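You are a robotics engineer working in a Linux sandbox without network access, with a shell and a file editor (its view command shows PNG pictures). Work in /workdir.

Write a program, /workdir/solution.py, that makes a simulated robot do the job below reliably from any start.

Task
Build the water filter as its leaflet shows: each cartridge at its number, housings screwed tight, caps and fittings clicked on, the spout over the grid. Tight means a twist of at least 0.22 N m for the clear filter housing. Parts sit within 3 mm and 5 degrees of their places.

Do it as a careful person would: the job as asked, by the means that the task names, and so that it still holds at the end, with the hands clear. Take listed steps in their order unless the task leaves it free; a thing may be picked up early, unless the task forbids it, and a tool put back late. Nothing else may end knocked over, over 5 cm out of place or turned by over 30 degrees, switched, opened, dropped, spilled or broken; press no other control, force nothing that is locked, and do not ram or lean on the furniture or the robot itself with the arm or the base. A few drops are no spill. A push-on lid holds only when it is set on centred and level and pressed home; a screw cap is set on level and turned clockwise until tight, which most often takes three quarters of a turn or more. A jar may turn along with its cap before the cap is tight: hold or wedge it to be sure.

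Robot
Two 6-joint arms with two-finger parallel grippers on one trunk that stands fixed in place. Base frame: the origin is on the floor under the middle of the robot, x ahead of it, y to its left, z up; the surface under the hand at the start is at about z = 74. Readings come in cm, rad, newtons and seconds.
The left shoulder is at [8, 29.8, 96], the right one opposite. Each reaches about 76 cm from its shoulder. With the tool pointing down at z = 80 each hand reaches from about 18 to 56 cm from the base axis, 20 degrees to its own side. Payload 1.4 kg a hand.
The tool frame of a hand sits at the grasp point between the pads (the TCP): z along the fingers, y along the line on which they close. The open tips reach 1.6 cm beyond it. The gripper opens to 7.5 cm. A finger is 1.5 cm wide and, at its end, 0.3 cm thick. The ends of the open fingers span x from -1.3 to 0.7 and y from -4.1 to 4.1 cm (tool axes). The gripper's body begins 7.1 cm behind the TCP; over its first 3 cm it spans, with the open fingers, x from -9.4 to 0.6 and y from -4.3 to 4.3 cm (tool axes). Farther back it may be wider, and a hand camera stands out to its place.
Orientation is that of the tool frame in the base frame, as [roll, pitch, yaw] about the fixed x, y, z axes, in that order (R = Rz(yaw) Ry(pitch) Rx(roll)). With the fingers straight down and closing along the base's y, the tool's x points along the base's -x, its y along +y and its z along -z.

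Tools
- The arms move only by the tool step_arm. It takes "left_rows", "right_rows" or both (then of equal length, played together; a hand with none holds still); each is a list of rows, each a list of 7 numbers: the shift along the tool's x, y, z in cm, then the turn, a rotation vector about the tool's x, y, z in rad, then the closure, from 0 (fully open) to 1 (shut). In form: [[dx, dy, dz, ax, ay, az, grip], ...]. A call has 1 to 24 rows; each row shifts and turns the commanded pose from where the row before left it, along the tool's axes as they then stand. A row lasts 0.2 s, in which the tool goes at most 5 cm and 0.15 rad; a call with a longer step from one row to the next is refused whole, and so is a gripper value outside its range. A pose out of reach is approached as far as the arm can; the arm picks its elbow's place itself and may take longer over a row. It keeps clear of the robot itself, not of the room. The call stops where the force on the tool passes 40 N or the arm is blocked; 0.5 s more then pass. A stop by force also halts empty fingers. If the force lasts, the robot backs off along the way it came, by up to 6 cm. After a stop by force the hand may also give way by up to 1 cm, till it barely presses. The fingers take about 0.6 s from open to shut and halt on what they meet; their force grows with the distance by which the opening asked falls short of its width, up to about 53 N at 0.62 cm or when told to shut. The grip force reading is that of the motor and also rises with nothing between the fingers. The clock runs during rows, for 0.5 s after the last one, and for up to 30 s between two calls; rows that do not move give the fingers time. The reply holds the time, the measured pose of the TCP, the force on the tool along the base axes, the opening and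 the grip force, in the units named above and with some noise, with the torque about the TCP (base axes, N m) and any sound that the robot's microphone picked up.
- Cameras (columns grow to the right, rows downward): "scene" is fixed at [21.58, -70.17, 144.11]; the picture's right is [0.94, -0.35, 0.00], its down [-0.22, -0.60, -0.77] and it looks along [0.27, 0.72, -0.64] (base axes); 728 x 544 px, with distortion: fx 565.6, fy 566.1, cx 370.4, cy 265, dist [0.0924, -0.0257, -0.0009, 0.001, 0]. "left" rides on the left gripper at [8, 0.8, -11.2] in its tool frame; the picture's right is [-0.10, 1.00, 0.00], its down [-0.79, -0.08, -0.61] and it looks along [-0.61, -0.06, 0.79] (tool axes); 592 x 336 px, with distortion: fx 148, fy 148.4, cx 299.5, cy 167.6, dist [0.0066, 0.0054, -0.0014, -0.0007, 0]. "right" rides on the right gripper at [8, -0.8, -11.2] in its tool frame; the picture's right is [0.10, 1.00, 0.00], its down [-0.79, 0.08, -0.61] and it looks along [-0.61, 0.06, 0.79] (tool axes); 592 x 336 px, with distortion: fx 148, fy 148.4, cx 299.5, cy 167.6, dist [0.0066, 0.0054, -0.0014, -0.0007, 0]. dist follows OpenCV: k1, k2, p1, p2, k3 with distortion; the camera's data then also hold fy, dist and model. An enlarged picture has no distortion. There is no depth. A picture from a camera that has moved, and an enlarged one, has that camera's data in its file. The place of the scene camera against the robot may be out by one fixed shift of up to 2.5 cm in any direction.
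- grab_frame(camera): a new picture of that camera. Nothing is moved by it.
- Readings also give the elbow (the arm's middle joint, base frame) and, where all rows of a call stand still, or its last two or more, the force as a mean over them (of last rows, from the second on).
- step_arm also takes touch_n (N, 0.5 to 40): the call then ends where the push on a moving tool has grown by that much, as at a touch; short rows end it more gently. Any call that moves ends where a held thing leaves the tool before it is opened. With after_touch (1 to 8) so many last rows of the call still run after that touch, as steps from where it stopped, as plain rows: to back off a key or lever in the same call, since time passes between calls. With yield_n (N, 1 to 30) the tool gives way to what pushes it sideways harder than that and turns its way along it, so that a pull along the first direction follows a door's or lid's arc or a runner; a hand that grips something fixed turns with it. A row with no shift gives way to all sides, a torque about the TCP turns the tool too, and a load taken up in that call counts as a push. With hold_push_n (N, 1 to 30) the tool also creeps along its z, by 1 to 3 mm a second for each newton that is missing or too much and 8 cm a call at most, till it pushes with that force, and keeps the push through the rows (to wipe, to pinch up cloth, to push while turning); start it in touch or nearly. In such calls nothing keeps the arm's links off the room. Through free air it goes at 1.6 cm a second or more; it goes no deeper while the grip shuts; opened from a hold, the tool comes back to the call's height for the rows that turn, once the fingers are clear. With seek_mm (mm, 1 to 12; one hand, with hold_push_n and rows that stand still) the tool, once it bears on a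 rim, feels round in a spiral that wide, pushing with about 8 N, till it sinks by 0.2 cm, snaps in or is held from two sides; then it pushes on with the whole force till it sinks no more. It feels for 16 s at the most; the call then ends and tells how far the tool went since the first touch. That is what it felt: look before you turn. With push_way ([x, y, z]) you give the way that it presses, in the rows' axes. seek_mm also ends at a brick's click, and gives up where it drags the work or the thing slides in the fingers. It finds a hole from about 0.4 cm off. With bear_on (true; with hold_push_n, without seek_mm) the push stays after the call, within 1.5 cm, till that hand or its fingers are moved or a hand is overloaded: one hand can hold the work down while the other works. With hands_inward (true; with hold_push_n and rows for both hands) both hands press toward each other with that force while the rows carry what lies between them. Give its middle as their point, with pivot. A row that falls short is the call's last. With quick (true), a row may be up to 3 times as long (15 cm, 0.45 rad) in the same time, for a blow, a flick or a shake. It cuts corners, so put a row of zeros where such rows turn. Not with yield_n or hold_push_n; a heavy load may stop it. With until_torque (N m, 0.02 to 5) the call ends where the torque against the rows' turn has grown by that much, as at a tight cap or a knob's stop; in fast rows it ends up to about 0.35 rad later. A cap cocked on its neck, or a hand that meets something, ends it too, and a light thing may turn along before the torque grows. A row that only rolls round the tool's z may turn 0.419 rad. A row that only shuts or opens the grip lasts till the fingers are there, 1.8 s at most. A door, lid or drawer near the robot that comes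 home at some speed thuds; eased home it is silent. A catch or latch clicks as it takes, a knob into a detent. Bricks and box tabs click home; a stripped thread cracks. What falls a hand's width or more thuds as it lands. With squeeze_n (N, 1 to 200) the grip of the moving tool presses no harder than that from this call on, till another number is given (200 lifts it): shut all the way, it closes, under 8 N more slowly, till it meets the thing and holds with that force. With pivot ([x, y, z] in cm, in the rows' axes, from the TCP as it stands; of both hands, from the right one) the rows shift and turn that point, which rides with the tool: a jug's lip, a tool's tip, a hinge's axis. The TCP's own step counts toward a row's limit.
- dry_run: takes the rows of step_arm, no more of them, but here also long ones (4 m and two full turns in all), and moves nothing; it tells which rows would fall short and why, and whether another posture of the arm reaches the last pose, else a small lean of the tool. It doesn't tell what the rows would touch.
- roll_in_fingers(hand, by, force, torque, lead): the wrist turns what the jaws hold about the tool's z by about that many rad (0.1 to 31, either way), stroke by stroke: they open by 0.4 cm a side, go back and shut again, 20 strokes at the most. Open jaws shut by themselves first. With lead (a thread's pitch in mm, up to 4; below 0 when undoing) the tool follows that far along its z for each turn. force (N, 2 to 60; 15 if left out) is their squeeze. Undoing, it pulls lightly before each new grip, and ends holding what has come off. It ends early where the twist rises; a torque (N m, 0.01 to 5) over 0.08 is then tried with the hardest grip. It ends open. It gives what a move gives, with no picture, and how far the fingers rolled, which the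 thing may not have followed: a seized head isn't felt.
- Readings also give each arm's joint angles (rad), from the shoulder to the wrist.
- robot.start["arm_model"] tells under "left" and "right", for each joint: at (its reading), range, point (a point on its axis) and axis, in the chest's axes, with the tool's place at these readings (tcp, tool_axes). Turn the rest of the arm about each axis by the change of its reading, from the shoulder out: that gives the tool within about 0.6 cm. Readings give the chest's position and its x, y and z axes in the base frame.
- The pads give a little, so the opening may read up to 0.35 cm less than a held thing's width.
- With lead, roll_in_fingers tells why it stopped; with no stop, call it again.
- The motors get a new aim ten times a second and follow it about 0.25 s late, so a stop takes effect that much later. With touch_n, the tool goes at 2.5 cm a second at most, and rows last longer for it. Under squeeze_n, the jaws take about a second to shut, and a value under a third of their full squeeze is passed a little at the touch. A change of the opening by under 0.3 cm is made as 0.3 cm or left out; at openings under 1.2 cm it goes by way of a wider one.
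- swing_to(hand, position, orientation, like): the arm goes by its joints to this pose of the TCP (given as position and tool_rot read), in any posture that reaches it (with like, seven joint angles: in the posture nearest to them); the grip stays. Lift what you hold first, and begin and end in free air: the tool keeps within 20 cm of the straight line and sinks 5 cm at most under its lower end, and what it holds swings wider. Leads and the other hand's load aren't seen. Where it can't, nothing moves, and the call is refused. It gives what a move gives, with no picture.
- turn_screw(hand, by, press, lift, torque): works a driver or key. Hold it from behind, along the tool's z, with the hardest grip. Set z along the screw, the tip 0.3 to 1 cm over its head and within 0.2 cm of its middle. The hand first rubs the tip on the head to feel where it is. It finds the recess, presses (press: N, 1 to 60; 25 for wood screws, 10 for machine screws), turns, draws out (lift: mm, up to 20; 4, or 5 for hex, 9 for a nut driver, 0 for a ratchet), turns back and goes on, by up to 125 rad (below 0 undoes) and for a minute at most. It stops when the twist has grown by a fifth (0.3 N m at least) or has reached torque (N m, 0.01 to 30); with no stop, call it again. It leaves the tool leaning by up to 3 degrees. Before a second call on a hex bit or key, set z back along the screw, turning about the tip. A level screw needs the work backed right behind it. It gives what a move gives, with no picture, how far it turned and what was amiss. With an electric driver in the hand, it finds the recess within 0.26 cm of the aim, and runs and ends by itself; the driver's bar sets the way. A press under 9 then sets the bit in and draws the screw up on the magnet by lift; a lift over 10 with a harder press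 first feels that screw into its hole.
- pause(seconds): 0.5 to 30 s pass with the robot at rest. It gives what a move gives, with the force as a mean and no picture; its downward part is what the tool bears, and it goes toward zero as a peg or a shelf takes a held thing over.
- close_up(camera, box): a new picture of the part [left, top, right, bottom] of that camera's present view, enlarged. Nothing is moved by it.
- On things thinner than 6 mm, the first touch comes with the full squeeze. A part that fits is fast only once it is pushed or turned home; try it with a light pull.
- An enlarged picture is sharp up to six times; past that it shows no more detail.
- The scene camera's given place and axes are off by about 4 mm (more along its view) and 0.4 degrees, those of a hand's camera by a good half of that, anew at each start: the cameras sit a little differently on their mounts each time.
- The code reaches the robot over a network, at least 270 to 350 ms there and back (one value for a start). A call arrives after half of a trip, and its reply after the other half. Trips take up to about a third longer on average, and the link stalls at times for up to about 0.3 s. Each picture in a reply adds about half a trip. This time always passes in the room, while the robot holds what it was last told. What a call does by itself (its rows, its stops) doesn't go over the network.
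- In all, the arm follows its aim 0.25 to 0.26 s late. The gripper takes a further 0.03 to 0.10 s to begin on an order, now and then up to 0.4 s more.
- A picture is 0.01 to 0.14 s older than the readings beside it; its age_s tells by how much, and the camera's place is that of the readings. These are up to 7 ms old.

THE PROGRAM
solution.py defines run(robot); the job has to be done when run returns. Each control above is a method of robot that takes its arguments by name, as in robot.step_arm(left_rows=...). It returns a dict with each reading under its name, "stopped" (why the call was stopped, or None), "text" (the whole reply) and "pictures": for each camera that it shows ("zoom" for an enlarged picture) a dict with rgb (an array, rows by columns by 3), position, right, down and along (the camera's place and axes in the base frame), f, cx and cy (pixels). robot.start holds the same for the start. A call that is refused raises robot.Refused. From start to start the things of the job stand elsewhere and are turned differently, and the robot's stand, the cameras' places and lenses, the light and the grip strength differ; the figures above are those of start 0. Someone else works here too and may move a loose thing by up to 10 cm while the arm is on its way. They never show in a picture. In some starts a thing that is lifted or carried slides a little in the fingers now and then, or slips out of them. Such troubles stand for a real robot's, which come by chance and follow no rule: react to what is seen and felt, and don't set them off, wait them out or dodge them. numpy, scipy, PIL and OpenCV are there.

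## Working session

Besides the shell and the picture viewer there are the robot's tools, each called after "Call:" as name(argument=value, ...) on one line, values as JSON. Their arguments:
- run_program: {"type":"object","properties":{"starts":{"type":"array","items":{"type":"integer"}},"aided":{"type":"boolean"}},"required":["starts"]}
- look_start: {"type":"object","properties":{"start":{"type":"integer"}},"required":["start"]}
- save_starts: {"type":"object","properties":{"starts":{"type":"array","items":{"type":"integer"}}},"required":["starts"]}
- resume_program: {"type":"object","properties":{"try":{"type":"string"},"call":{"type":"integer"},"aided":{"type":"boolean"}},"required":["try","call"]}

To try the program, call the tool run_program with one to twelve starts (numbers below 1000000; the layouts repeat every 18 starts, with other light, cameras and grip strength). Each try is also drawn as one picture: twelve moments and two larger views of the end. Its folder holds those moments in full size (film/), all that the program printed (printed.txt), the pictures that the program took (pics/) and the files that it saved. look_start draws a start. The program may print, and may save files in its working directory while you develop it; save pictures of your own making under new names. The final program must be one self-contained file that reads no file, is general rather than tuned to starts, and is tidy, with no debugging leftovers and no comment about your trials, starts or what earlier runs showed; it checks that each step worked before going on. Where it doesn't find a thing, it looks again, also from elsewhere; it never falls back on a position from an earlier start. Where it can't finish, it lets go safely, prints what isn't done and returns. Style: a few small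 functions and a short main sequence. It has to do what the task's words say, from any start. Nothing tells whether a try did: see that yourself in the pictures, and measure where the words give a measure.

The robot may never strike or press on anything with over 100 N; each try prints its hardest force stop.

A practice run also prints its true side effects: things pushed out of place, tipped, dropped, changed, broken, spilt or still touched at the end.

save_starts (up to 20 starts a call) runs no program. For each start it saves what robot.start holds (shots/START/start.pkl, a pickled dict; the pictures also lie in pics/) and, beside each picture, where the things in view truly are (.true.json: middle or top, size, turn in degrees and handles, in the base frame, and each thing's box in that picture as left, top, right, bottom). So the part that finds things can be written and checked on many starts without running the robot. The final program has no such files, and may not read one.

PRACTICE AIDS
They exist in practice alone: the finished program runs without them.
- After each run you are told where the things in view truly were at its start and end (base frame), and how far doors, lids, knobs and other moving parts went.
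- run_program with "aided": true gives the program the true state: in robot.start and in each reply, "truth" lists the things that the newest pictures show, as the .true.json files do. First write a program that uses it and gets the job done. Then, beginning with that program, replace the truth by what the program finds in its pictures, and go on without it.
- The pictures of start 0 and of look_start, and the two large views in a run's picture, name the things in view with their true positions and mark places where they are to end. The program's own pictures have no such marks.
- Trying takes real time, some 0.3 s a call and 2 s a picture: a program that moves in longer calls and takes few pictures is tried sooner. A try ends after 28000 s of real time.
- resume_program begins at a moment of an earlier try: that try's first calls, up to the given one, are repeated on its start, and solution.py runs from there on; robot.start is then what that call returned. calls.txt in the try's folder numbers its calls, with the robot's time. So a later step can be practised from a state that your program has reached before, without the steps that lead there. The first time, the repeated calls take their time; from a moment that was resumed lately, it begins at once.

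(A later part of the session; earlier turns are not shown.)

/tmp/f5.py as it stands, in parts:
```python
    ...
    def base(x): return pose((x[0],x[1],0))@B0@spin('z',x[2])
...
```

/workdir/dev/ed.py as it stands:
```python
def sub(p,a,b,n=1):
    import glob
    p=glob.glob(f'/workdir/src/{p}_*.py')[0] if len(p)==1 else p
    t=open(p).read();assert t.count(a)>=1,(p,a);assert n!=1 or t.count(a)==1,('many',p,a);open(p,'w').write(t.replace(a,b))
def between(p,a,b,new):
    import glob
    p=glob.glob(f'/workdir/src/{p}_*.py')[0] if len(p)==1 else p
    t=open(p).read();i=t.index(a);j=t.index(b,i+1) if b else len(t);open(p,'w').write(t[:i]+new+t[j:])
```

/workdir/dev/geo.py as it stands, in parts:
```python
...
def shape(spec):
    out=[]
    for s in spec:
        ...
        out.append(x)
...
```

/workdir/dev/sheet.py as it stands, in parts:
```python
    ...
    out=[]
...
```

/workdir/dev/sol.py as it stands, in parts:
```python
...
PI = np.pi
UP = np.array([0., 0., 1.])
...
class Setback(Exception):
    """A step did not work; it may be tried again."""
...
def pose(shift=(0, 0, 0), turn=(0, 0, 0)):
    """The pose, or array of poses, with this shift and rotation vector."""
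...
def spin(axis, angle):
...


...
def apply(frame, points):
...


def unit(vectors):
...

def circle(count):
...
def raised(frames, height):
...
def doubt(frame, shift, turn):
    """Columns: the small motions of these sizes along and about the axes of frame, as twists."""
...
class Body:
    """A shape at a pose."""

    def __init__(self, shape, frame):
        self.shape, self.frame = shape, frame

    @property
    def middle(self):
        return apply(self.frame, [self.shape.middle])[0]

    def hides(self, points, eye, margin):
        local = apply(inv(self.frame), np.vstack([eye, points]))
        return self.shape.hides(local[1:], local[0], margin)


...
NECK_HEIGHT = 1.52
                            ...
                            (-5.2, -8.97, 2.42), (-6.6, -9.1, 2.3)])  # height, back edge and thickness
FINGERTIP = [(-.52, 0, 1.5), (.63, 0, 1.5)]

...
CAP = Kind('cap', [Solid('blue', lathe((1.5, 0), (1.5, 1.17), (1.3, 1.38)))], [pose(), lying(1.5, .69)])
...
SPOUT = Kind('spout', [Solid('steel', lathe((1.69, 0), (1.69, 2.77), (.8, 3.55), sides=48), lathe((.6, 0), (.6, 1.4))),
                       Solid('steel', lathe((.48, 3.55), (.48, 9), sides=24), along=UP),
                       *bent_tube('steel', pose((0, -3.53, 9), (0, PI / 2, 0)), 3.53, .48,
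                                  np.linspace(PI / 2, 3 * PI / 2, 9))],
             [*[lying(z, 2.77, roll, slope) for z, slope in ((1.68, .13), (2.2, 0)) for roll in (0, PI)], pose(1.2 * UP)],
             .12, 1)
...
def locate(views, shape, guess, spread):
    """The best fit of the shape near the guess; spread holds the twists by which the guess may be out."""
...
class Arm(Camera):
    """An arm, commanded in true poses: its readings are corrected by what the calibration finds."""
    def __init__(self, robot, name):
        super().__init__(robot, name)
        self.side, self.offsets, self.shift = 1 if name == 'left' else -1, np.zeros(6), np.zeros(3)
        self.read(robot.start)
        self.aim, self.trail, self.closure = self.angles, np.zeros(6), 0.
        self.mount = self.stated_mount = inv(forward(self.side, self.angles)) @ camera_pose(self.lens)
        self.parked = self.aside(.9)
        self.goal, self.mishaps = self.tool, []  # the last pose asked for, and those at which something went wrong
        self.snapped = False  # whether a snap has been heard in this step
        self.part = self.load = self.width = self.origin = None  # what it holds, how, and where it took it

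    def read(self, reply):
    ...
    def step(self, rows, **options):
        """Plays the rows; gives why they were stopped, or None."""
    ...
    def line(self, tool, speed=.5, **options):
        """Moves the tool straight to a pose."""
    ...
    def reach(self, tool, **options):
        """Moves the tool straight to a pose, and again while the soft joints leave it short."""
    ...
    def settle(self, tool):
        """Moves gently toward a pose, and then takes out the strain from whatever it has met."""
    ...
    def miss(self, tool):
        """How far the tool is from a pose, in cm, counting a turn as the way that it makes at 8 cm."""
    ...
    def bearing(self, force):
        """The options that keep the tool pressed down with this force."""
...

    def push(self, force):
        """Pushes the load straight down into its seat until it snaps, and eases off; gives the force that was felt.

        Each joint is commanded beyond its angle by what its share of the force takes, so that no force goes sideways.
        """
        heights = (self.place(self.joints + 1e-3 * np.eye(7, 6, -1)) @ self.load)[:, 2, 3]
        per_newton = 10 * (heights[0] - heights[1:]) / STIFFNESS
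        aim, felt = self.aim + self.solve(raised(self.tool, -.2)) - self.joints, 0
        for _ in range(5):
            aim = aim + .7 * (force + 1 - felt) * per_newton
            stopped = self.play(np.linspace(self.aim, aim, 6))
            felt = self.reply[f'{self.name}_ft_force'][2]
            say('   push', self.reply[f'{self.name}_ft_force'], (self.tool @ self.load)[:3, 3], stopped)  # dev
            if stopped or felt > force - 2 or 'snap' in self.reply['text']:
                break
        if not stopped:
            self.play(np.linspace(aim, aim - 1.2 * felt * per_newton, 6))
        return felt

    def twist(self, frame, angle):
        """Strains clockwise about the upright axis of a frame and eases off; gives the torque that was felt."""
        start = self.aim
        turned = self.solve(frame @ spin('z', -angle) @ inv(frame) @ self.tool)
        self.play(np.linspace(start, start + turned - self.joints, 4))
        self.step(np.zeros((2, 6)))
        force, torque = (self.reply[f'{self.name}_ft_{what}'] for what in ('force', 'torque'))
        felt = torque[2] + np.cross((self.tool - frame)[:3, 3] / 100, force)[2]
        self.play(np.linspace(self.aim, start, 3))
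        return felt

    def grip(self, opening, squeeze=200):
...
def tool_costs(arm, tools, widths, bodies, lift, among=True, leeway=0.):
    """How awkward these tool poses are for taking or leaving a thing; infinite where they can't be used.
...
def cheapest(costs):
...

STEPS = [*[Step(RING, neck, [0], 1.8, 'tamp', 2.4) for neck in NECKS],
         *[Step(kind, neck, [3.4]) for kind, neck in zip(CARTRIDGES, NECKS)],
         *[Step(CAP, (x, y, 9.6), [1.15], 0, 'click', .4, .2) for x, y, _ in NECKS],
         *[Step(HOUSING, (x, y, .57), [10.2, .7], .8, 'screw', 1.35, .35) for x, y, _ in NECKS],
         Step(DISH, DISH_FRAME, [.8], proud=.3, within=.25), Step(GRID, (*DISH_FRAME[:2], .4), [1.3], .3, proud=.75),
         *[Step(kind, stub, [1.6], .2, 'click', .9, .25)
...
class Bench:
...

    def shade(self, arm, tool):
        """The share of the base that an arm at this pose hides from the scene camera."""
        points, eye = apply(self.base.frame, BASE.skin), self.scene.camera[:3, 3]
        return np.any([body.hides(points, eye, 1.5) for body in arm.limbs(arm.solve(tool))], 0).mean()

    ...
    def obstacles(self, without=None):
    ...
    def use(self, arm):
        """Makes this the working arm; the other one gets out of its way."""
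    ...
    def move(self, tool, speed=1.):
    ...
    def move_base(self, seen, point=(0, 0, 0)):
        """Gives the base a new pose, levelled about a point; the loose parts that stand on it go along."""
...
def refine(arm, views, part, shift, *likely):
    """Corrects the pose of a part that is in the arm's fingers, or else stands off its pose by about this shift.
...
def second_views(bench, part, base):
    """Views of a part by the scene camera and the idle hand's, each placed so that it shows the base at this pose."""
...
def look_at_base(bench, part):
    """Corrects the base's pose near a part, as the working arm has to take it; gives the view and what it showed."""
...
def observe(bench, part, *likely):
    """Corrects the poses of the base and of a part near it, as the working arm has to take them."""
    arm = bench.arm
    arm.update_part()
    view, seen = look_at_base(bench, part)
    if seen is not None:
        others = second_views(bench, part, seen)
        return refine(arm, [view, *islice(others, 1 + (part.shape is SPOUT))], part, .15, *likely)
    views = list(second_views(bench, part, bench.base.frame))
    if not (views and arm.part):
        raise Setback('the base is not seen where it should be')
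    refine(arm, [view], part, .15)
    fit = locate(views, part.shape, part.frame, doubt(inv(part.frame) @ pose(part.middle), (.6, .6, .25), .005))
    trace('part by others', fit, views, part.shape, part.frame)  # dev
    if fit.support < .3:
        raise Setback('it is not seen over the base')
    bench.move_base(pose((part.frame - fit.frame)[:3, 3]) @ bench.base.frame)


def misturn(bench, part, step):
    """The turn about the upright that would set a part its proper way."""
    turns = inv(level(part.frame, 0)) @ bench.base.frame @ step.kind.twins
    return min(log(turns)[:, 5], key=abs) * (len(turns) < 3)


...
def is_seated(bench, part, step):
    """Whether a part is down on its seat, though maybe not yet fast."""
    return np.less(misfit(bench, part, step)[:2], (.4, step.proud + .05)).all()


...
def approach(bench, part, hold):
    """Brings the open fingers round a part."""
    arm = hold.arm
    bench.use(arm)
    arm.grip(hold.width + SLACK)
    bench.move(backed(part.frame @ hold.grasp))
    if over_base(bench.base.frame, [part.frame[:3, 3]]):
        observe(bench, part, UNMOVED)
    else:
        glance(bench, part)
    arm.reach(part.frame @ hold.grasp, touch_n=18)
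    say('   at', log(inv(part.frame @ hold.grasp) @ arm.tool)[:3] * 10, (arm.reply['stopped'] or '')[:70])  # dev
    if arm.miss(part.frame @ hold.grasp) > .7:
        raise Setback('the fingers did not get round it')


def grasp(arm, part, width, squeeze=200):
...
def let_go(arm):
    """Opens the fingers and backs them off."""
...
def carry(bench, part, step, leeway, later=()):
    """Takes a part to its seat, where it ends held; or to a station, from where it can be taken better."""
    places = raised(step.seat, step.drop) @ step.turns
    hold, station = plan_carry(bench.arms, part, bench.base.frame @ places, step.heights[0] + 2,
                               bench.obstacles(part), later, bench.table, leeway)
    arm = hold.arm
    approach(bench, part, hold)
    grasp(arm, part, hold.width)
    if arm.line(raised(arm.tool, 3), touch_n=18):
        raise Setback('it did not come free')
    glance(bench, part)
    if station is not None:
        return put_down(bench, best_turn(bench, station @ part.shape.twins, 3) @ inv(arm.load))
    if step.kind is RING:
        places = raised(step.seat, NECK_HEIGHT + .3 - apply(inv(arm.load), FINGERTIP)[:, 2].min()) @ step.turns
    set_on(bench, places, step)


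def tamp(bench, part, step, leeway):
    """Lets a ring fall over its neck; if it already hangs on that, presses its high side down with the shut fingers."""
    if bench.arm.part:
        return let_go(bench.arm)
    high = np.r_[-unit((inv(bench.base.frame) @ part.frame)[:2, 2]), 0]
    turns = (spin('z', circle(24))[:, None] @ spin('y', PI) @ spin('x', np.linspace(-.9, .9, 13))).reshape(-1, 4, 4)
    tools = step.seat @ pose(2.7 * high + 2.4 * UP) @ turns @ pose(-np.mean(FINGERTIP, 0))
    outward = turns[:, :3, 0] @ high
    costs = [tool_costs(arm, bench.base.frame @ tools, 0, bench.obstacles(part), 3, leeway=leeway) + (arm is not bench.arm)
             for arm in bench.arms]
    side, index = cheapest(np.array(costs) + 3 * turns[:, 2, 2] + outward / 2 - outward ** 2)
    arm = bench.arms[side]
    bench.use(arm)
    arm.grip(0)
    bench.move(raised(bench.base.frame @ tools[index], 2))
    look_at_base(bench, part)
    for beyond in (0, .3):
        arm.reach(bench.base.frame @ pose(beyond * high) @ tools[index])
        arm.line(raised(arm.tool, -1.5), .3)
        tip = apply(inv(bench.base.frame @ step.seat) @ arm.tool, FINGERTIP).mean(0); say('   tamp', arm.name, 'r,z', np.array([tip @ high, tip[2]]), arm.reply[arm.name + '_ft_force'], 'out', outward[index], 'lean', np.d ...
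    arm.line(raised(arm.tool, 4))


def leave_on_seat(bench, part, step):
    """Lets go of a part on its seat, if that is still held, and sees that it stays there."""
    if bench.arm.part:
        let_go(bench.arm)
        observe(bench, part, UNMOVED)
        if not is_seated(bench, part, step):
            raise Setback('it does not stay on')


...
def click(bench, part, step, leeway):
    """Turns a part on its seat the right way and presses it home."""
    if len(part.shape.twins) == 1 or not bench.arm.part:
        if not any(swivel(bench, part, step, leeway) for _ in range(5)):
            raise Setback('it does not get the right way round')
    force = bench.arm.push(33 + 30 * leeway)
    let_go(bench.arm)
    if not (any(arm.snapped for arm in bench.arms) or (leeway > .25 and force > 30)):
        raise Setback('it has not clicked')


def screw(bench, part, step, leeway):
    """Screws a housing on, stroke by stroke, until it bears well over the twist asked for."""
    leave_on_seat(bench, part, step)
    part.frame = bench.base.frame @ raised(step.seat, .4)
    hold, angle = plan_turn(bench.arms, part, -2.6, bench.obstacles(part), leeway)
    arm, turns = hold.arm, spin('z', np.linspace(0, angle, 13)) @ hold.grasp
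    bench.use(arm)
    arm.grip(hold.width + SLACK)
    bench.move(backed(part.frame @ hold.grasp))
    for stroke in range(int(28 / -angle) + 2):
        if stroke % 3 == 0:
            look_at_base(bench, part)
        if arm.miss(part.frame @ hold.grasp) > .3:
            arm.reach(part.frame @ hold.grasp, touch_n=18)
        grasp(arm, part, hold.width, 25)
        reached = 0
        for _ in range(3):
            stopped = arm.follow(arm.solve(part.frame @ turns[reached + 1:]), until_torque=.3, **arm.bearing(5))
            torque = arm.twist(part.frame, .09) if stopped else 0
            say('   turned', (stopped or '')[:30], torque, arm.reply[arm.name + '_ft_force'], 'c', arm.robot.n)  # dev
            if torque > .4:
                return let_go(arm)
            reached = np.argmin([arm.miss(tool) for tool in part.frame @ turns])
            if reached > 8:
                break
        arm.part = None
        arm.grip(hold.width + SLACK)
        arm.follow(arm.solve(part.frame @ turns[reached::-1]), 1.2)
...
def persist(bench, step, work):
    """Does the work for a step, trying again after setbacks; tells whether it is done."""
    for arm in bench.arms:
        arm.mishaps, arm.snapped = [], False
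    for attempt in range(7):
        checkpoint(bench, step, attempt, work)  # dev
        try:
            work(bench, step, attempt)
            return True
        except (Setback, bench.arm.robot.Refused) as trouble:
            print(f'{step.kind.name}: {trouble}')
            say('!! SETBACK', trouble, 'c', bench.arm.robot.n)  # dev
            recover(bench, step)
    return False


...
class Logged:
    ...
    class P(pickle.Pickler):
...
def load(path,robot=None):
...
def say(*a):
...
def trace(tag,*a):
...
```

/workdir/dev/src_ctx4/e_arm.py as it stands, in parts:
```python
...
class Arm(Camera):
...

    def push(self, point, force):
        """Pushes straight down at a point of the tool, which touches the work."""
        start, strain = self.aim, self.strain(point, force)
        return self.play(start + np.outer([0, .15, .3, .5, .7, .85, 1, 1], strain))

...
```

```bash
cd /workdir/dev; cat > /tmp/e3.py <<'E'
exec(open('/workdir/dev/ed.py').read())
between('j',"    views = list(second_views(bench, part, bench.base.frame))","def misturn",'''    views, high = list(second_views(bench, part, bench.base.frame)), (part.frame - bench.base.frame)[2, 3] > 8
    if not (arm.part and (views or high)):
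        raise Setback('the base is not seen where it should be')
    refine(arm, [view], part, .15)
    if views:
        fit = locate(views, part.shape, part.frame, doubt(inv(part.frame) @ pose(part.middle), (.6, .6, .25), .005))
        trace('part by others', fit, views, part.shape, part.frame)  # dev
        if fit.support > .3:
            bench.move_base(pose((part.frame - fit.frame)[:3, 3]) @ bench.base.frame)
        elif not high:
            raise Setback('it is not seen over the base')


''')
sub('j','''near it, as the working arm has to take them."""''','''near it, as the working arm has to take them.

    While a load is high over the base, that may be out of every camera's sight; it then keeps its pose.
    """''')
sub('j',"(.4, step.proud + .05)","(.4, 1.15 * step.proud)")
sub('i',"'tamp', 2.4)","'tamp', 2.15)")
sub('k',"    if arm.miss(part.frame @ hold.grasp) > .7:","    if arm.miss(part.frame @ hold.grasp) > .5:")
between('k',"def tamp","def leave_on_seat",'''def point_at(bench, part, spot, leeway, way=(0, 0, 0)):
    """Brings the shut fingertips over a spot on the base, their edge level and at best along a way.

    Gives the pose on the base at which the tool has them on that spot.
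    """
    turns = (spin('z', circle(24))[:, None] @ spin('y', PI) @ spin('x', np.linspace(-.9, .9, 13))).reshape(-1, 4, 4)
    tools, along = pose(spot) @ turns @ inv(FINGERTIP), turns[:, :3, 0] @ way
    costs = [tool_costs(arm, bench.base.frame @ tools, 0, bench.obstacles(part), 3, leeway=leeway) + (arm is not bench.arm)
             for arm in bench.arms]
    side, index = cheapest(np.array(costs) + 3 * turns[:, 2, 2] + along / 2 - along ** 2)
    bench.use(bench.arms[side])
    bench.arm.grip(0)
    bench.move(raised(bench.base.frame @ tools[index], 2))
    look_at_base(bench, part)
    say('   point', bench.arm.name, 'along', along[index], 'lean', np.degrees(np.arccos(-turns[index, 2, 2])))  # dev
    return tools[index]


def tamp(bench, part, step, leeway):
    """Lets a ring fall over its neck; if it already hangs on that, presses its high side down with the fingertips."""
    if bench.arm.part:
        return let_go(bench.arm)
    high = np.r_[-unit((inv(bench.base.frame) @ part.frame)[:2, 2]), 0]
    tool, arm = point_at(bench, part, step.seat[:3, 3] + 2.7 * high + 2.4 * UP, leeway, high), bench.arm
    for beyond in (0, .3):
        arm.reach(bench.base.frame @ pose(beyond * high) @ tool)
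        arm.line(raised(arm.tool, -1.5), .3)
        tip = (inv(bench.base.frame @ step.seat) @ arm.tool @ FINGERTIP)[:3, 3]; say('   tamp', arm.name, 'r,z', np.array([tip @ high, tip[2]]), arm.reply[arm.name + '_ft_force'])  # dev
    arm.line(raised(arm.tool, 4))


def press(bench, part, step, leeway):
    """Presses on the flat top of a part on its seat with the fingertips; gives the force that was felt."""
    tool, arm = point_at(bench, part, step.seat[:3, 3] + (part.shape.high[2] + .8) * UP, leeway), bench.arm
    arm.reach(bench.base.frame @ tool)
    arm.settle(raised(arm.tool, -1))
    say('   press at', (inv(bench.base.frame @ step.seat) @ arm.tool @ FINGERTIP)[:3, 3])  # dev
    force = arm.push(FINGERTIP, 33 + 30 * leeway)
    arm.line(raised(arm.tool, 4))
    return force


''')
between('k',"    force = bench.arm.push(33","def screw",'''    force = bench.arm.push(bench.arm.load, 33 + 30 * leeway)
    leave_on_seat(bench, part, step)
    if not bench.snapped and part.shape is not SPOUT:
        force = press(bench, part, step, leeway)
    if not (bench.snapped or (leeway > .25 and force > 30)):
        raise Setback('it has not clicked')


''')
sub('k',"""    leave_on_seat(bench, part, step)
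    if not bench.snapped and part.shape is not SPOUT:
""","""    let_go(bench.arm)
    if not bench.snapped and part.shape is not SPOUT:
""")
sub('j',"""    def shade(self""","""    @property
    def snapped(self):
        return any(arm.snapped for arm in self.arms)

    def shade(self""")
sub('c',"FINGERTIP = [(-.52, 0, 1.5), (.63, 0, 1.5)]","FINGERTIP = pose((.05, 0, 1.5))  # the middle of the edge in which the shut fingers end")
sub('k',"""        places = raised(step.seat, NECK_HEIGHT + .3 - apply(inv(arm.load), FINGERTIP)[:, 2].min()) @ step.turns
""","""        tip = inv(arm.load) @ FINGERTIP
        places = raised(step.seat, NECK_HEIGHT + .3 - tip[2, 3] + .58 * abs(tip[2, 0])) @ step.turns
""")
sub('e','''    def push(self, force):
        """Pushes the load straight down into its seat until it snaps, and eases off; gives the force that was felt.''',
'''    def push(self, point, force):
        """Pushes straight down with a point on the tool until a snap, and eases off; gives the force that was felt.''')
sub('e',"np.eye(7, 6, -1)) @ self.load)[:, 2, 3]","np.eye(7, 6, -1)) @ point)[:, 2, 3]")
sub('e',"(self.tool @ self.load)[:3, 3], stopped)  # dev","(self.tool @ point)[:3, 3], stopped)  # dev")
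sub('k',"""            torque = arm.twist(part.frame, .09) if stopped else 0
""","""            torque = arm.twist(part.frame, .09) if stopped else 0
""")
sub('e','''        """Strains clockwise about the upright axis of a frame and eases off; gives the torque that was felt."""
        start = self.aim
''','''        """Grips hard, strains clockwise about a frame's upright axis and eases off; gives the torque that was felt."""
        self.grip(0, 50)
        start = self.aim
''')
sub('k',"until_torque=.3, **arm.bearing(5))","until_torque=.3, squeeze_n=25, **arm.bearing(5))")
E
python /tmp/e3.py; grep -n "FINGERTIP" ../src/*.py | cut -c1-140; cat x11.py; cat build.py
```

```text
../src/c_parts.py:15:FINGERTIP = pose((.05, 0, 1.5))  # the middle of the edge in which the shut fingers end
../src/k_handling.py:117:        tip = inv(arm.load) @ FINGERTIP
../src/k_handling.py:128:    tools, along = pose(spot) @ turns @ inv(FINGERTIP), turns[:, :3, 0] @ way
../src/k_handling.py:149:        tip = (inv(bench.base.frame @ step.seat) @ arm.tool @ FINGERTIP)[:3, 3]; say('   tamp', arm.name, 'r,z', np
../src/k_handling.py:158:    say('   press at', (inv(bench.base.frame @ step.seat) @ arm.tool @ FINGERTIP)[:3, 3])  # dev
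../src/k_handling.py:159:    force = arm.push(FINGERTIP, 33 + 30 * leeway)
KEEP=True
STEPS=STEPS[12:]
_obs=Bench.obstacles
def _obstacles(self,without=None): return _obs(self,without)+[Body(HOUSING,self.base.frame@pose((x,y,.57))) for x,y,_ in NECKS]
Bench.obstacles=_obstacles
import glob,sys
def build(extra=None,path='/workdir/dev/sol.py',harness=True):
    t='\n\n'.join(open(f).read().strip('\n')+'\n' for f in sorted(glob.glob('/workdir/src/?_*.py')))
    if not harness:
        import re;t=re.sub(r'(?m)^.*# dev\n','',t).replace('# final: ','')
    if harness: t+='\n\n'+open('/workdir/dev/harness.py').read()
    if extra: t+='\n\n'+open(extra).read()
    import os
    open(path+str(os.getpid()),'w').write(t);os.replace(path+str(os.getpid()),path)
if __name__=='__main__':
    build()
    if len(sys.argv)>1: build(None if sys.argv[1]=='final' else sys.argv[1],'/workdir/solution.py',sys.argv[1]!='final')
```

```bash
cd /workdir/dev; cat > /tmp/e4.py <<'E'
exec(open('/workdir/dev/ed.py').read())
sub('l',"        arm.mishaps, arm.snapped = [], False\n","        arm.mishaps = []\n")
sub('k',"""    arm = hold.arm
    approach(bench, part, hold)
    grasp(arm, part, hold.width)
    if arm.line""","""    for arm in bench.arms:
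        arm.snapped = False
    arm = hold.arm
    approach(bench, part, hold)
    grasp(arm, part, hold.width)
    if arm.line""")
sub('e',"whether a snap has been heard in this step","whether a snap has been heard since a part was last fetched")
E
python /tmp/e4.py; cat > xp.py <<'E'
KEEP=True;TRIES=5;LIMIT=140
_push=Arm.push;_seen={}
def _p(self,point,force):
    if self.part and self.part.shape is not SPOUT:
        _seen[self.part.shape]=n=_seen.get(self.part.shape,0)+1
        if n==(2 if self.part.shape is CAP else 1): say('   push skipped');return 0
    return _push(self,point,force)
Arm.push=_p
E
python build.py xp.py; cat > /tmp/s2.py <<'E'
exec(open('/workdir/dev/dv.py').read())
import sol,glob
sol.say=lambda *a:print(*[np.round(x,2) if isinstance(x,(float,np.ndarray)) else x for x in a])
sol.look_at_base=lambda *a:None
for run in('036_start70','036_start19','035_start38'):
  for f in sorted(glob.glob(f'/workdir/runs/{run}/state*.pkl'),key=lambda f:int(f.split('state')[-1][:-4])):
    b,_,i=load(f)
    if i in(6,7,8,14,15):
        st=STEPS[i];p=[p for p in b.loose if p.shape is st.kind][0];p.frame=b.base.frame@st.seat;b.move=lambda *a:None
        for a in b.arms:a.grip=lambda *a:None
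        print(run,i,end='')
        try: point_at(b,p,st.seat[:3,3]+(p.shape.high[2]+.8)*UP,0)
        except Setback as e: print(e)
E
python /tmp/s2.py
```

```text
036_start70 6   point left along 0.0 lean 17.19
036_start70 7   point left along 0.0 lean 17.19
036_start70 8   point left along 0.0 lean 25.78
036_start70 14   point right along 0.0 lean 8.59
036_start70 15   point left along 0.0 lean 8.59
036_start19 6   point right along 0.0 lean 17.19
036_start19 7   point left along 0.0 lean 25.78
036_start19 8   point right along 0.0 lean 8.59
036_start19 14   point right along 0.0 lean 0.0
036_start19 15   point right along 0.0 lean 0.0
035_start38 6   point left along 0.0 lean 17.19
035_start38 7   point left along 0.0 lean 25.78
035_start38 8   point left along 0.0 lean 34.38
035_start38 14   point right along 0.0 lean 8.59
035_start38 15   point left along 0.0 lean 8.59
```

Call:
run_program(starts=[22,23,39])

```text
start 22: the program ran to its end; ended at 2481 s after 1225 calls; force stops 0; side effects: none; picture: runs/037_start22/film.png
truly, at the start (base frame, cm): red seal ring middle [52.0, -7.9, 76.0], turned -90.0 degrees; white filter cartridge middle [37.3, 31.0, 79.1], turned 129.0 degrees; red seal ring middle [52.0, -16.3, 76.0], turned -90.0 degrees; black filter cartridge middle [31.2, 45.1, 79.1], turned 121.0 degrees; red seal ring middle [52.0, -24.7, 76.0], turned -90.0 degrees; orange filter cartridge middle [25.8, 21.0, 79.1], turned -179.0 degrees; grey drip dish middle [27.6, 6.8, 74.8], turned -156.0 degrees; steel drip grid middle [26.0, -20.0, 75.1], turned -157.0 degrees; blue end cap middle [24.1, 30.1, 74.7], turned -41.0 degrees; clear filter housing middle [55.0, 30.1, 79.8], turned -76.0 degrees; blue end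 cap middle [25.3, 37.3, 74.7], turned -91.0 degrees; clear filter housing middle [50.4, 40.1, 76.9], turned 22.0 degrees; blue end cap middle [23.8, 45.5, 74.7], turned 50.0 degrees; clear filter housing middle [60.5, 46.1, 79.8], turned -75.0 degrees; curved spout middle [40.6, -15.5, 75.2], turned 22.0 degrees; black flow knob middle [27.1, -2.6, 75.2], turned -149.0 degrees
truly, at the end (base frame, cm): red seal ring middle [47.5, 20.4, 77.6], turned -13.0 degrees; white filter cartridge middle [47.5, 20.5, 82.5], turned 115.0 degrees; red seal ring middle [47.5, 11.7, 77.6], turned -110.0 degrees; black filter cartridge middle [47.6, 11.7, 82.5], turned 55.0 degrees; red seal ring middle [47.6, 2.9, 77.6], turned -118.0 degrees; orange filter cartridge middle [47.7, 2.9, 82.5], turned 173.0 degrees; grey drip dish middle [38.9, 14.7, 78.2], turned -90.0 degrees; steel drip grid middle [38.9, 14.7, 78.9], turned -91.0 degrees; blue end cap middle [47.5, 20.5, 87.6], turned -151.0 degrees; clear filter housing middle [47.5, 20.5, 83.7], turned 89.0 degrees; blue end cap middle [47.6, 11.7, 87.6], turned -21.0 degrees; clear filter housing middle [47.6, 11.7, 83.7], turned -34.0 degrees; blue end cap middle [47.7, 2.9, 87.6], turned 57.0 degrees; clear filter housing middle [47.6, 2.9, 83.7], turned -27.0 degrees; curved spout middle [38.9, 18.9, 84.0], turned -90.0 degrees; black flow knob middle [39.0, 6.4, 78.6], turned -113.0 degrees
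housing: it does not stay on
housing: the arm did not get there
The water filter is built.

start 23: the program ran to its end; ended at 2456 s after 1171 calls; force stops 0; side effects: none; picture: runs/037_start23/film.png
truly, at the start (base frame, cm): red seal ring middle [53.3, -19.6, 76.0], turned -91.0 degrees; white filter cartridge middle [25.5, 19.9, 79.1], turned -69.0 degrees; red seal ring middle [53.2, -28.0, 76.0], turned -91.0 degrees; black filter cartridge middle [45.2, 36.4, 79.1], turned 138.0 degrees; red seal ring middle [53.1, -36.4, 76.0], turned -91.0 degrees; orange filter cartridge middle [35.9, 20.3, 79.1], turned 119.0 degrees; grey drip dish middle [26.3, -24.5, 74.8], turned 102.0 degrees; steel drip grid middle [26.6, -36.5, 75.1], turned -156.0 degrees; blue end cap middle [24.5, 26.1, 74.7], turned -79.0 degrees; clear filter housing middle [45.6, 26.0, 79.8], turned -104.0 degrees; blue end cap middle [32.3, 26.5, 74.7], turned -61.0 degrees; clear filter housing middle [56.5, 26.1, 76.9], turned -133.0 degrees; blue end cap middle [28.2, 36.2, 74.7], turned 28.0 degrees; clear filter housing middle [56.9, 38.6, 76.9], turned -168.0 degrees; curved spout middle [37.7, -21.0, 75.7], turned -17.0 degrees; black flow knob middle [45.5, -32.8, 75.2], turned 124.0 degrees
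truly, at the end (base frame, cm): red seal ring middle [47.8, 10.5, 77.6], turned -93.0 degrees; white filter cartridge middle [47.8, 10.4, 82.5], turned -68.0 degrees; red seal ring middle [47.6, 1.6, 77.6], turned -47.0 degrees; black filter cartridge middle [47.7, 1.6, 82.5], turned 99.0 degrees; red seal ring middle [47.6, -7.2, 77.6], turned -26.0 degrees; orange filter cartridge middle [47.6, -7.2, 82.5], turned 91.0 degrees; grey drip dish middle [39.2, 4.8, 78.2], turned -91.0 degrees; steel drip grid middle [39.2, 4.8, 78.9], turned -91.0 degrees; blue end cap middle [47.7, 1.6, 87.6], turned -38.0 degrees; clear filter housing middle [47.7, 1.6, 83.7], turned 44.0 degrees; blue end cap middle [47.8, 10.4, 87.6], turned -10.0 degrees; clear filter housing middle [47.8, 10.4, 83.7], turned -47.0 degrees; blue end cap middle [47.6, -7.2, 87.6], turned -107.0 degrees; clear filter housing middle [47.6, -7.2, 83.7], turned -25.0 degrees; curved spout middle [39.1, 9.0, 84.0], turned -91.0 degrees; black flow knob middle [39.0, -3.5, 78.6], turned -147.0 degrees
solution.py:1706: RuntimeWarning: invalid value encountered in arccos
  say('   point', bench.arm.name, 'along', along[index], 'lean', np.degrees(np.arccos(-turns[index, 2, 2])))  # dev
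cap: it is not seen where it should be
housing: it did not come free
dish: the fingers did not get round it
The water filter is built.

start 39: the program ran to its end; ended at 2408 s after 1173 calls; force stops 0; side effects: none; picture: runs/037_start39/film.png
truly, at the start (base frame, cm): red seal ring middle [47.0, -7.9, 76.0], turned -90.0 degrees; white filter cartridge middle [33.4, 41.5, 79.1], turned 36.0 degrees; red seal ring middle [47.0, -16.3, 76.0], turned -90.0 degrees; black filter cartridge middle [32.2, 48.4, 79.1], turned 141.0 degrees; red seal ring middle [47.0, -24.7, 76.0], turned -90.0 degrees; orange filter cartridge middle [33.9, 30.2, 79.1], turned 49.0 degrees; grey drip dish middle [21.3, -13.7, 74.8], turned -64.0 degrees; steel drip grid middle [28.8, -27.0, 75.1], turned -17.0 degrees; blue end cap middle [24.1, 31.0, 74.7], turned 81.0 degrees; clear filter housing middle [48.6, 31.3, 76.9], turned 47.0 degrees; blue end cap middle [22.1, 37.5, 74.7], turned 76.0 degrees; clear filter housing middle [51.1, 39.7, 79.8], turned -103.0 degrees; blue end cap middle [18.0, 44.3, 74.7], turned -35.0 degrees; clear filter housing middle [48.5, 50.2, 76.9], turned -27.0 degrees; curved spout middle [36.8, -4.8, 75.4], turned 69.0 degrees; black flow knob middle [51.5, 1.2, 75.2], turned 87.0 degrees
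truly, at the end (base frame, cm): red seal ring middle [42.5, 20.4, 77.6], turned -49.0 degrees; white filter cartridge middle [42.5, 20.4, 82.5], turned -3.0 degrees; red seal ring middle [42.5, 11.7, 77.6], turned -78.0 degrees; black filter cartridge middle [42.6, 11.6, 82.5], turned 74.0 degrees; red seal ring middle [42.6, 2.9, 77.6], turned -69.0 degrees; orange filter cartridge middle [42.5, 2.9, 82.5], turned 12.0 degrees; grey drip dish middle [34.0, 14.6, 78.2], turned 90.0 degrees; steel drip grid middle [33.9, 14.5, 78.9], turned 89.0 degrees; blue end cap middle [42.5, 20.4, 87.6], turned -41.0 degrees; clear filter housing middle [42.6, 20.5, 83.7], turned -84.0 degrees; blue end cap middle [42.6, 11.6, 87.6], turned -29.0 degrees; clear filter housing middle [42.5, 11.7, 83.7], turned 16.0 degrees; blue end cap middle [42.5, 2.9, 87.6], turned 161.0 degrees; clear filter housing middle [42.5, 2.9, 83.7], turned 38.0 degrees; curved spout middle [34.0, 19.0, 84.0], turned -90.0 degrees; black flow knob middle [33.9, 6.5, 78.6], turned 85.0 degrees
spout: the arm did not get there
spout: the arm did not get there
The water filter is built.
```

```bash
cd /workdir; cat > dev/sum.sh <<'E'
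for d in "$@"; do echo; echo "## $d"; grep -E "^==|SETBACK|plan|tamp|push|down|misfit|turned stopped|press at| swivel" /workdir/runs/$d/trace.txt | sed 's/ cartridge//' | awk '/^==/{printf "\n%s %s %s c%s:",$2,$3,$4,$6;next} /SETBACK/{sub(/!! SETBACK/,"");printf " <<%s>>",$0;next} /plan/{printf " P(%s %s%s)",substr($2,1,1),$3,($5=="station"?" st":"");next} /tamp/{printf " T";next} /skipped/{printf " skip";next} /press at/{sub(/ *press at/,"");printf " press%s",$0;next} /push/{printf " p%d",$4;next} /down/{printf " d";next} /swivel/{printf " s%d",$2;next} /turned/{printf " t%s",$8;next} /misfit/{sub(/ *misfit/,"");gsub(/ +/," ");printf "%s",$0}'; done; echo
E
bash dev/sum.sh 037_start22 037_start23 037_start39; grep -h "left the tool\|thud" runs/037_start*/calls.log | cut -c1-150
```

```text
## 037_start22

0 ring 0 c72: P(l 4.93) [0.34 0.41 0.1 0. ]
1 ring 0 c100: P(r 4.97) [ 2.25 22.58 22.47 0. ] T T [0.61 0.37 0.01 0. ]
2 ring 0 c148: P(r 4.38) [0.11 0.06 0.02 0. ]
3 white 0 c175: P(l 2.63) d d [0.46 1.78 0.07 0. ]
4 black 0 c217: P(l 2.7) d d [0.25 0.44 0.07 0. ]
5 orange 0 c257: P(l 2.66) d d [0.28 0.26 0.08 0. ]
6 cap 0 c303: P(l 3.81) d p16 [0.25 0.84 0.01 0. ]
7 cap 0 c340: P(l 4.09) d skip press [0.17 0.13 1.59] p22 [0.14 0.08 0. 0. ]
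8 cap 0 c384: P(l 5.43) d p19 [0.3 0.19 0.01 0. ]
9 housing 0 c415: P(l 3.33) d t0.44 [1.31 2.5 0.56 0. ]
10 housing 0 c517: P(l 4.03) d << it does not stay on c 564>>
10 housing 1 c569: P(l 3.43) d t0.45 [1.34 2.57 0.21 0. ]
11 housing 0 c675: P(l 3.92) << the arm did not get there c 690>>
11 housing 1 c694: P(l 9.45 st) P(l 3.6) d t0.35 t0.5 [0.54 0.82 0.12 0. ]
12 dish 0 c841: P(l 7.31) d [0.68 0.62 0.11 0.28]
13 grid 0 c878: P(r 8.79 st) P(r 4.87) d [0.82 0.84 0.03 0.71]
14 elbow 0 c925: P(l 11.85 st) P(l 4.56) d d s-128 s0 skip press [ 0.18 -0.02  3.31] p23 [0.22 0.81 0.01 0.07]
15 knob 0 c1037: P(r 3.2) d d skip press [0.07 0.17 2.64] p23 [0.21 0.72 0.01 0. ]
16 spout 0 c1120: P(r 5.39) d d s149 s0 p22 [0.35 0.12 0.17 0.06]
## 037_start23

0 ring 0 c72: P(r 4.52) [0.46 0.46 0.01 0. ]
1 ring 0 c95: P(r 3.98) [0.75 0.04 0.01 0. ]
2 ring 0 c124: P(r 3.65) [ 0.02 15.4 15.16 0. ] T T [0.75 0.06 0.01 0. ]
3 white 0 c175: P(l 2.47) d d [0.53 1.08 0.13 0. ]
4 black 0 c215: P(l 3.3) d d [0.1 0.42 0.07 0. ]
5 orange 0 c256: P(l 3.4) d d d [0.55 0.17 0.1 0. ]
6 cap 0 c311: P(l 4.77) d p22 [0.66 0.46 0.02 0. ]
7 cap 0 c344: P(l 5.48) d skip press [ 0.23 -0.34  1.55] p22 [0.13 0.55 0. 0. ]
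8 cap 0 c384: P(l 6.28) << it is not seen where it should be c 391>>
8 cap 1 c397: P(l 6.34) d p21 [0.18 0.06 0. 0. ]
9 housing 0 c435: P(l 8.4 st) P(l 3.12) d t0.42 [0.11 1.18 0.07 0. ]
10 housing 0 c563: P(l 3.49) d t0.71 [0.48 1.02 0.07 0. ]
11 housing 0 c664: P(l 9.07 st) P(l 3.75) << it did not come free c 691>>
11 housing 1 c696: P(l 3.92) d t0.49 [0.4 1.55 0.05 0. ]
12 dish 0 c811: P(r 12.1 st) << the fingers did not get round it c 821>>
12 dish 1 c827: P(r 12.55 st) P(l 7.27) d [0.5 0.57 0.15 0.01]
13 grid 0 c877: P(r 5.93) d [1.79 0.81 0.12 0.07]
14 elbow 0 c917: P(l 5.88) d d s165 s59 s0 skip press [ 0.13 -0.13  3.37] p22 [0.27 0.78 0.03 0.15]
15 knob 0 c1026: P(r 3.19) d d skip press [ 0.01 -0.01  2.56] p20 [0.36 0.01 0.01 0. ]
16 spout 0 c1072: P(r 5.4) d d s159 s20 s1 p20 [0.25 0.72 0.06 0.66]
## 037_start39
 P(l 15.4 st)
0 ring 0 c94: P(l 4.12) [0.47 0.14 0.02 0. ]
1 ring 0 c127: P(r 4.14) [0.27 0.16 0.13 0. ]
2 ring 0 c153: P(r 3.52) [ 0.33 15.28 15.13 0. ] T T [0.73 0.14 0.04 0. ]
3 white 0 c191: P(l 2.47) d d [0.32 0.34 0.1 0. ]
4 black 0 c231: P(l 2.71) d d d [0.37 0.05 0.11 0. ]
5 orange 0 c283: P(l 2.74) d d [1.29 0.25 0.29 0. ]
6 cap 0 c325: P(l 3.55) d p21 [0.19 0.96 0.01 0. ]
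7 cap 0 c357: P(l 3.85) d skip press [-0.07  0.08  1.46] p19 [0.32 0.15 0.01 0. ]
8 cap 0 c400: P(l 4.9) d p22 [0.21 0.33 0. 0. ]
9 housing 0 c441: P(l 3.71) d t0.56 [0.4 1.73 0.13 0. ]
10 housing 0 c552: P(l 3.32) d t0.5 [0.13 0.09 0.16 0. ]
11 housing 0 c654: P(l 4.66) d t0.67 [0.13 0.07 0.09 0. ]
12 dish 0 c769: P(r 7.49) d d d d [1.21 0.34 0.19 0.05]
13 grid 0 c845: P(r 8.54 st) P(r 4.6) d [1.26 0.28 0.43 0.34]
14 elbow 0 c896: P(r 7.48) d d s59 s0 skip press [ 0.13 -0.02  3.48] p17 [0.35 0.96 0.04 2.01]
15 knob 0 c984: P(r 3.99) d d d skip press [-0.26 -0.27  2.74] p16 p24 [0.44 0.34 0.02 0. ]
16 spout 0 c1054: P(l 10.16 st) << the arm did not get there c 1075>>
16 spout 1 c1078: << the arm did not get there c 1079>>
16 spout 2 c1084: P(l 3.18) d d s127 s0 p24 [0.57 0.46 0.18 0.5 ]
690 1342.5 step_arm left rows 15 {} p [56.14, 41.51, 101.78] F [1.7, 0.5, 1.0] w 0.0 stopped in row 9 (left hand): the held thing left the tool; the c
691 1423.4 step_arm left rows 4 {'touch_n': 18} p [33.1, 21.44, 82.02] F [0.6, 0.6, 6.0] w 0.0 stopped in row 4 (left hand): the held thing left the t
```

```bash
cd /workdir; sed -n '/== 10 housing 0/,/== 10 housing 1/p' runs/037_start22/trace.txt | cut -c1-130 | tail -9; sed -n '/== 11 housing 0/,/plan left 3.6/p' runs/037_start22/trace.txt | cut -c1-130; echo; sed -n '/== 11 housing 0/,/== 11 housing 1/p;/== 12 dish 0/,/== 12 dish 1/p' runs/037_start23/trace.txt | cut -c1-130; grep -E "^(68[6-9]|69[0-2]|81[7-9]|82[01]) " runs/037_start23/calls.log | cut -c1-150; echo; sed -n '/== 16 spout 0/,/== 16 spout 2/p' runs/037_start39/trace.txt | cut -c1-130; grep -E "^(107[0-9]|108[0-3]) " runs/037_start39/calls.log | cut -c1-420
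```

```text
  base by scene #296  sup 0.61 n 524 d [-1.2 -0.9  2.7] mm tilt 0.3
  part0/2 #297 housing sup 0.57 n 252 d [-1.4 -0.   0.4] mm tilt 2.8
   down -0.3 [ 2.34 -2.51  4.36] 1.6 [-2.2, 1.2, 3.2] c 559
  base by left #299  sup 0.76 n 1069 d [0.  1.2 0.4] mm tilt 0.5
  base by scene #301  sup 0.60 n 569 d [-0.6 -2.1  1.2] mm tilt 0.3
  part0/3 #302 housing sup 0.52 n 313 d [ 0.8 -2.3 -0.9] mm tilt 1.6
!! SETBACK it does not stay on c 564
  find base #304  sup 0.75 n 1536 d [3.5 0.6 1.1] mm tilt 0.3
== 10 housing 1 c 569 t 1065.4
== 11 housing 0 c 675 t 1299.2
   wall 29.7 cpu 5.3 {'step_arm': 19.4, 'close_up': 4.1} MB 357
  inspect #352 housing sup 0.47 n 276 ov 0.38 d [-4.4 -0.1  0.5] mm tilt 0.7
  plan left 3.92 2.13  lean 28.0 28.0 w 5.76
  part0/2 #354 housing sup 0.53 n 289 d [0.4 0.7 0.5] mm tilt 0.3
   at [ 0.07 -0.56  0.38] 
   grasp 5.71 5.76
  part0/2 #355 housing sup 0.52 n 266 d [-3.  -1.  -0.6] mm tilt 0.6
!! SETBACK the arm did not get there c 690
  find base #356  sup 0.77 n 1645 d [4.3 0.4 0.3] mm tilt 0.3
== 11 housing 1 c 694 t 1347.1
   wall 30.3 cpu 5.5 {'step_arm': 19.8, 'close_up': 4.2} MB 357
  inspect #357 housing sup 0.62 n 323 ov 0.58 d [  -6.8   94.  -201.9] mm tilt 91.1
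  inspect #359 housing sup 0.57 n 290 ov 0.58 d [-1.   0.7  0.7] mm tilt 0.7
  plan left 9.45 2.81 station lean 159.0 158.0 w 5.76
  part0/2 #361 housing sup 0.57 n 273 d [-1.4  4.5 -0.3] mm tilt 0.5
   at [-0.05  0.35  0.39] 
   grasp 5.71 5.76
  part0/2 #362 housing sup 0.49 n 144 d [-0.5 -0.   1.6] mm tilt 3.4
  inspect #363 housing sup 0.55 n 280 ov 0.54 d [3.5 1.5 1.4] mm tilt 1.7
  plan left 3.6 1.27  lean 21.0 70.0 w 5.76

== 11 housing 0 c 664 t 1345.3
   wall 30.9 cpu 5.2 {'step_arm': 21.0, 'close_up': 4.0} MB 357
  inspect #319 housing sup 0.54 n 278 ov 0.54 d [5.4 1.  0.2] mm tilt 178.4
  plan left 9.07 2.1 station lean 28.0 29.0 w 5.76
  part0/2 #321 housing sup 0.52 n 264 d [ 0.   2.6 -0.1] mm tilt 0.4
   at [ 3.96 -0.6   2.2 ] 
   grasp 5.74 5.76
  part0/2 #322 housing sup 0.45 n 214 d [-0.4 -0.3  0.1] mm tilt 0.2
  inspect #323 housing sup 0.55 n 270 ov 0.58 d [2.7 1.4 1. ] mm tilt 0.8
  plan left 3.75 1.29  lean 27.0 63.0 w 5.76
  part0/1 #325 housing sup 0.65 n 322 d [-0.9 -2.1  1. ] mm tilt 0.5
   at [ 1.24  0.15 -1.38] 
   grasp 5.68 5.76
!! SETBACK it did not come free c 691
  find base #326  sup 0.75 n 1626 d [3.4 1.7 0.1] mm tilt 0.2
== 11 housing 1 c 696 t 1433.0
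== 12 dish 0 c 811 t 1707.7
   wall 40.9 cpu 6.1 {'step_arm': 29.3, 'close_up': 4.7} MB 357
  inspect #378 dish sup 0.67 n 238 ov 0.66 d [-0.4 -0.2 -2.5] mm tilt 1.3
  plan right 12.1 1.26 station lean 7.0 7.0 w 5.55
  part0/2 #380 dish sup 0.64 n 220 d [ 2.3  6.  -8.4] mm tilt 0.2
   at [ 2.81  2.04 -6.37] stopped in row 2 (right hand): the force on the tool changed by as muc
!! SETBACK the fingers did not get round it c 821
  find base #381  sup 0.75 n 1507 d [3.8 3.  0.3] mm tilt 0.4
== 12 dish 1 c 827 t 1749.9
686 1410.7 step_arm left rows 1 {'squeeze_n': 200} p [27.87, 25.26, 85.83] F [0.9, -1.3, 1.6] w 7.03 None | 
687 1415.9 step_arm left rows 22 {} p [34.24, 22.05, 81.57] F [-0.1, 0.1, 0.4] w 7.03 None | 
689 1419.0 step_arm left rows 4 {'touch_n': 18} p [33.4, 21.6, 78.11] F [0.3, 1.3, 1.0] w 7.03 None | 
690 1420.7 step_arm left rows 1 {'squeeze_n': 200} p [33.44, 21.62, 78.07] F [3.7, 0.7, 3.8] w 5.68 None | 
691 1423.4 step_arm left rows 4 {'touch_n': 18} p [33.1, 21.44, 82.02] F [0.6, 0.6, 6.0] w 0.0 stopped in row 4 (left hand): the held thing left the t
692 1425.9 step_arm left rows 1 {'squeeze_n': 200} p [33.23, 21.22, 82.05] F [-0.1, 0.2, 0.1] w 1.29 None | 
817 1731.9 step_arm right rows 13 {} p [25.55, -23.37, 79.8] F [0.4, 0.8, 0.5] w 7.01 None | 
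819 1735.9 step_arm right rows 5 {'touch_n': 18} p [25.29, -23.52, 75.6] F [-2.4, 2.8, 6.0] w 6.99 stopped in row 5 (right hand): the force on the too
820 1737.3 step_arm right rows 2 {'touch_n': 18} p [25.3, -23.54, 75.59] F [-2.2, 4.2, 8.1] w 6.99 stopped in row 2 (right hand): the force on the too
821 1738.9 step_arm right rows 2 {'touch_n': 18} p [25.3, -23.51, 75.61] F [-0.1, 3.1, 2.5] w 6.99 stopped in row 2 (right hand): the force on the too

== 16 spout 0 c 1054 t 2141.9
   wall 53.3 cpu 7.6 {'step_arm': 35.8, 'close_up': 9.1} MB 360
  inspect #575 spout sup 0.69 n 253 ov 0.59 d [-1.1  1.7 -3.1] mm tilt 1.8
  plan left 10.16 4.06 station lean 8.0 1.0 w 3.34
  part0/2 #577 spout sup 0.64 n 213 d [ 2.5 -2.7  5.6] mm tilt 1.3
   at [-1.37 -0.89 -0.06] 
   grasp 3.28 3.34
  part0/1 #578 spout sup 0.67 n 171 d [-2.2 -1.6 -0.5] mm tilt 0.2
!! SETBACK the arm did not get there c 1075
== 16 spout 1 c 1078 t 2207.2
   wall 54.1 cpu 7.7 {'step_arm': 36.4, 'close_up': 9.1} MB 360
!! SETBACK the arm did not get there c 1079
  find base #579  sup 0.67 n 1101 d [2.2 0.1 1.7] mm tilt 0.3
== 16 spout 2 c 1084 t 2215.8
1070 2192.0 step_arm left rows 23 {} p [37.7, 15.91, 106.87] F [2.6, -1.9, 1.1] w 3.26 None | 
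1071 2197.2 step_arm left rows 22 {} p [20.62, 31.72, 79.61] F [0.3, -0.4, 0.0] w 3.26 None | 
1072 2199.7 step_arm left rows 5 {'touch_n': 10} p [20.12, 31.67, 77.12] F [-0.1, -0.5, 2.4] w 3.26 stopped in row 5 (left hand): the force on the tool changed by as much as was asked; the commanded pose now lies on the row's line, as far along as the tool got | stopped in row 5 (left hand): the force on the tool changed by as much as was asked; the commanded pose now lies on the row's line, as far along as the tool 
1073 2200.9 step_arm left rows 1 {'squeeze_n': 200} p [20.12, 31.65, 77.13] F [-0.1, -0.2, -0.1] w 4.55 None | 
1074 2202.8 step_arm left rows 4 {'touch_n': 18} p [20.23, 31.72, 79.37] F [0.0, -0.4, -2.5] w 4.55 None | left hand out of reach, approached as far as the arm can: row 3 (row 3: the arm would meet the robot's body; short by 1.2 cm and 0.0 rad)
1075 2203.9 step_arm left rows 15 {} p [20.18, 31.71, 79.39] F [-0.2, 0.6, -1.4] w 4.55 None | left hand out of reach, approached as far as the arm can: row 1 (row 1: the arm would meet the robot's body; short by 0.9 cm and 0.0 rad)
1076 2205.1 step_arm left rows 1 {'squeeze_n': 200} p [20.18, 31.77, 79.41] F [0.9, -0.2, -1.7] w 5.85 None | 
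1077 2206.2 step_arm left rows 4 {'touch_n': 18} p [20.19, 31.77, 79.41] F [0.0, -0.3, -1.9] w 5.85 None | left hand out of reach, approached as far as the arm can: row 1 (row 1: the arm would meet the robot's body; short by 1.0 cm and 0.0 rad)
1078 2207.2 step_arm left rows 21 {} p [20.18, 31.75, 79.43] F [0.7, -0.3, -1.1] w 5.85 None | left hand out of reach, approached as far as the arm can: row 1 (row 1: the arm would meet the robot's body; short by 0.8 cm and 0.0 rad)
1079 2208.5 step_arm left rows 14 {} p [20.19, 31.75, 79.43] F [0.2, -0.5, -1.5] w 5.85 None | left hand out of reach, approached as far as the arm can: row 1 (row 1: the arm would meet the robot's body; short by 1.1 cm and 0.017 rad)
1080 2209.7 step_arm left rows 1 {'squeeze_n': 200} p [20.21, 31.73, 79.45] F [0.6, -0.4, -1.3] w 7.15 None | 
1081 2210.8 step_arm left rows 4 {'touch_n': 18} p [20.22, 31.73, 79.45] F [-0.3, 0.6, -0.9] w 7.15 None | left hand out of reach, approached as far as the arm can: row 1 (row 1: the arm would meet the robot's body; short by 1.0 cm and 0.0 rad)
1082 2215.8 step_arm left rows 21 {} p [22.85, 42.35, 101.82] F [0.3, 0.2, 0.9] w 7.15 None | 
```

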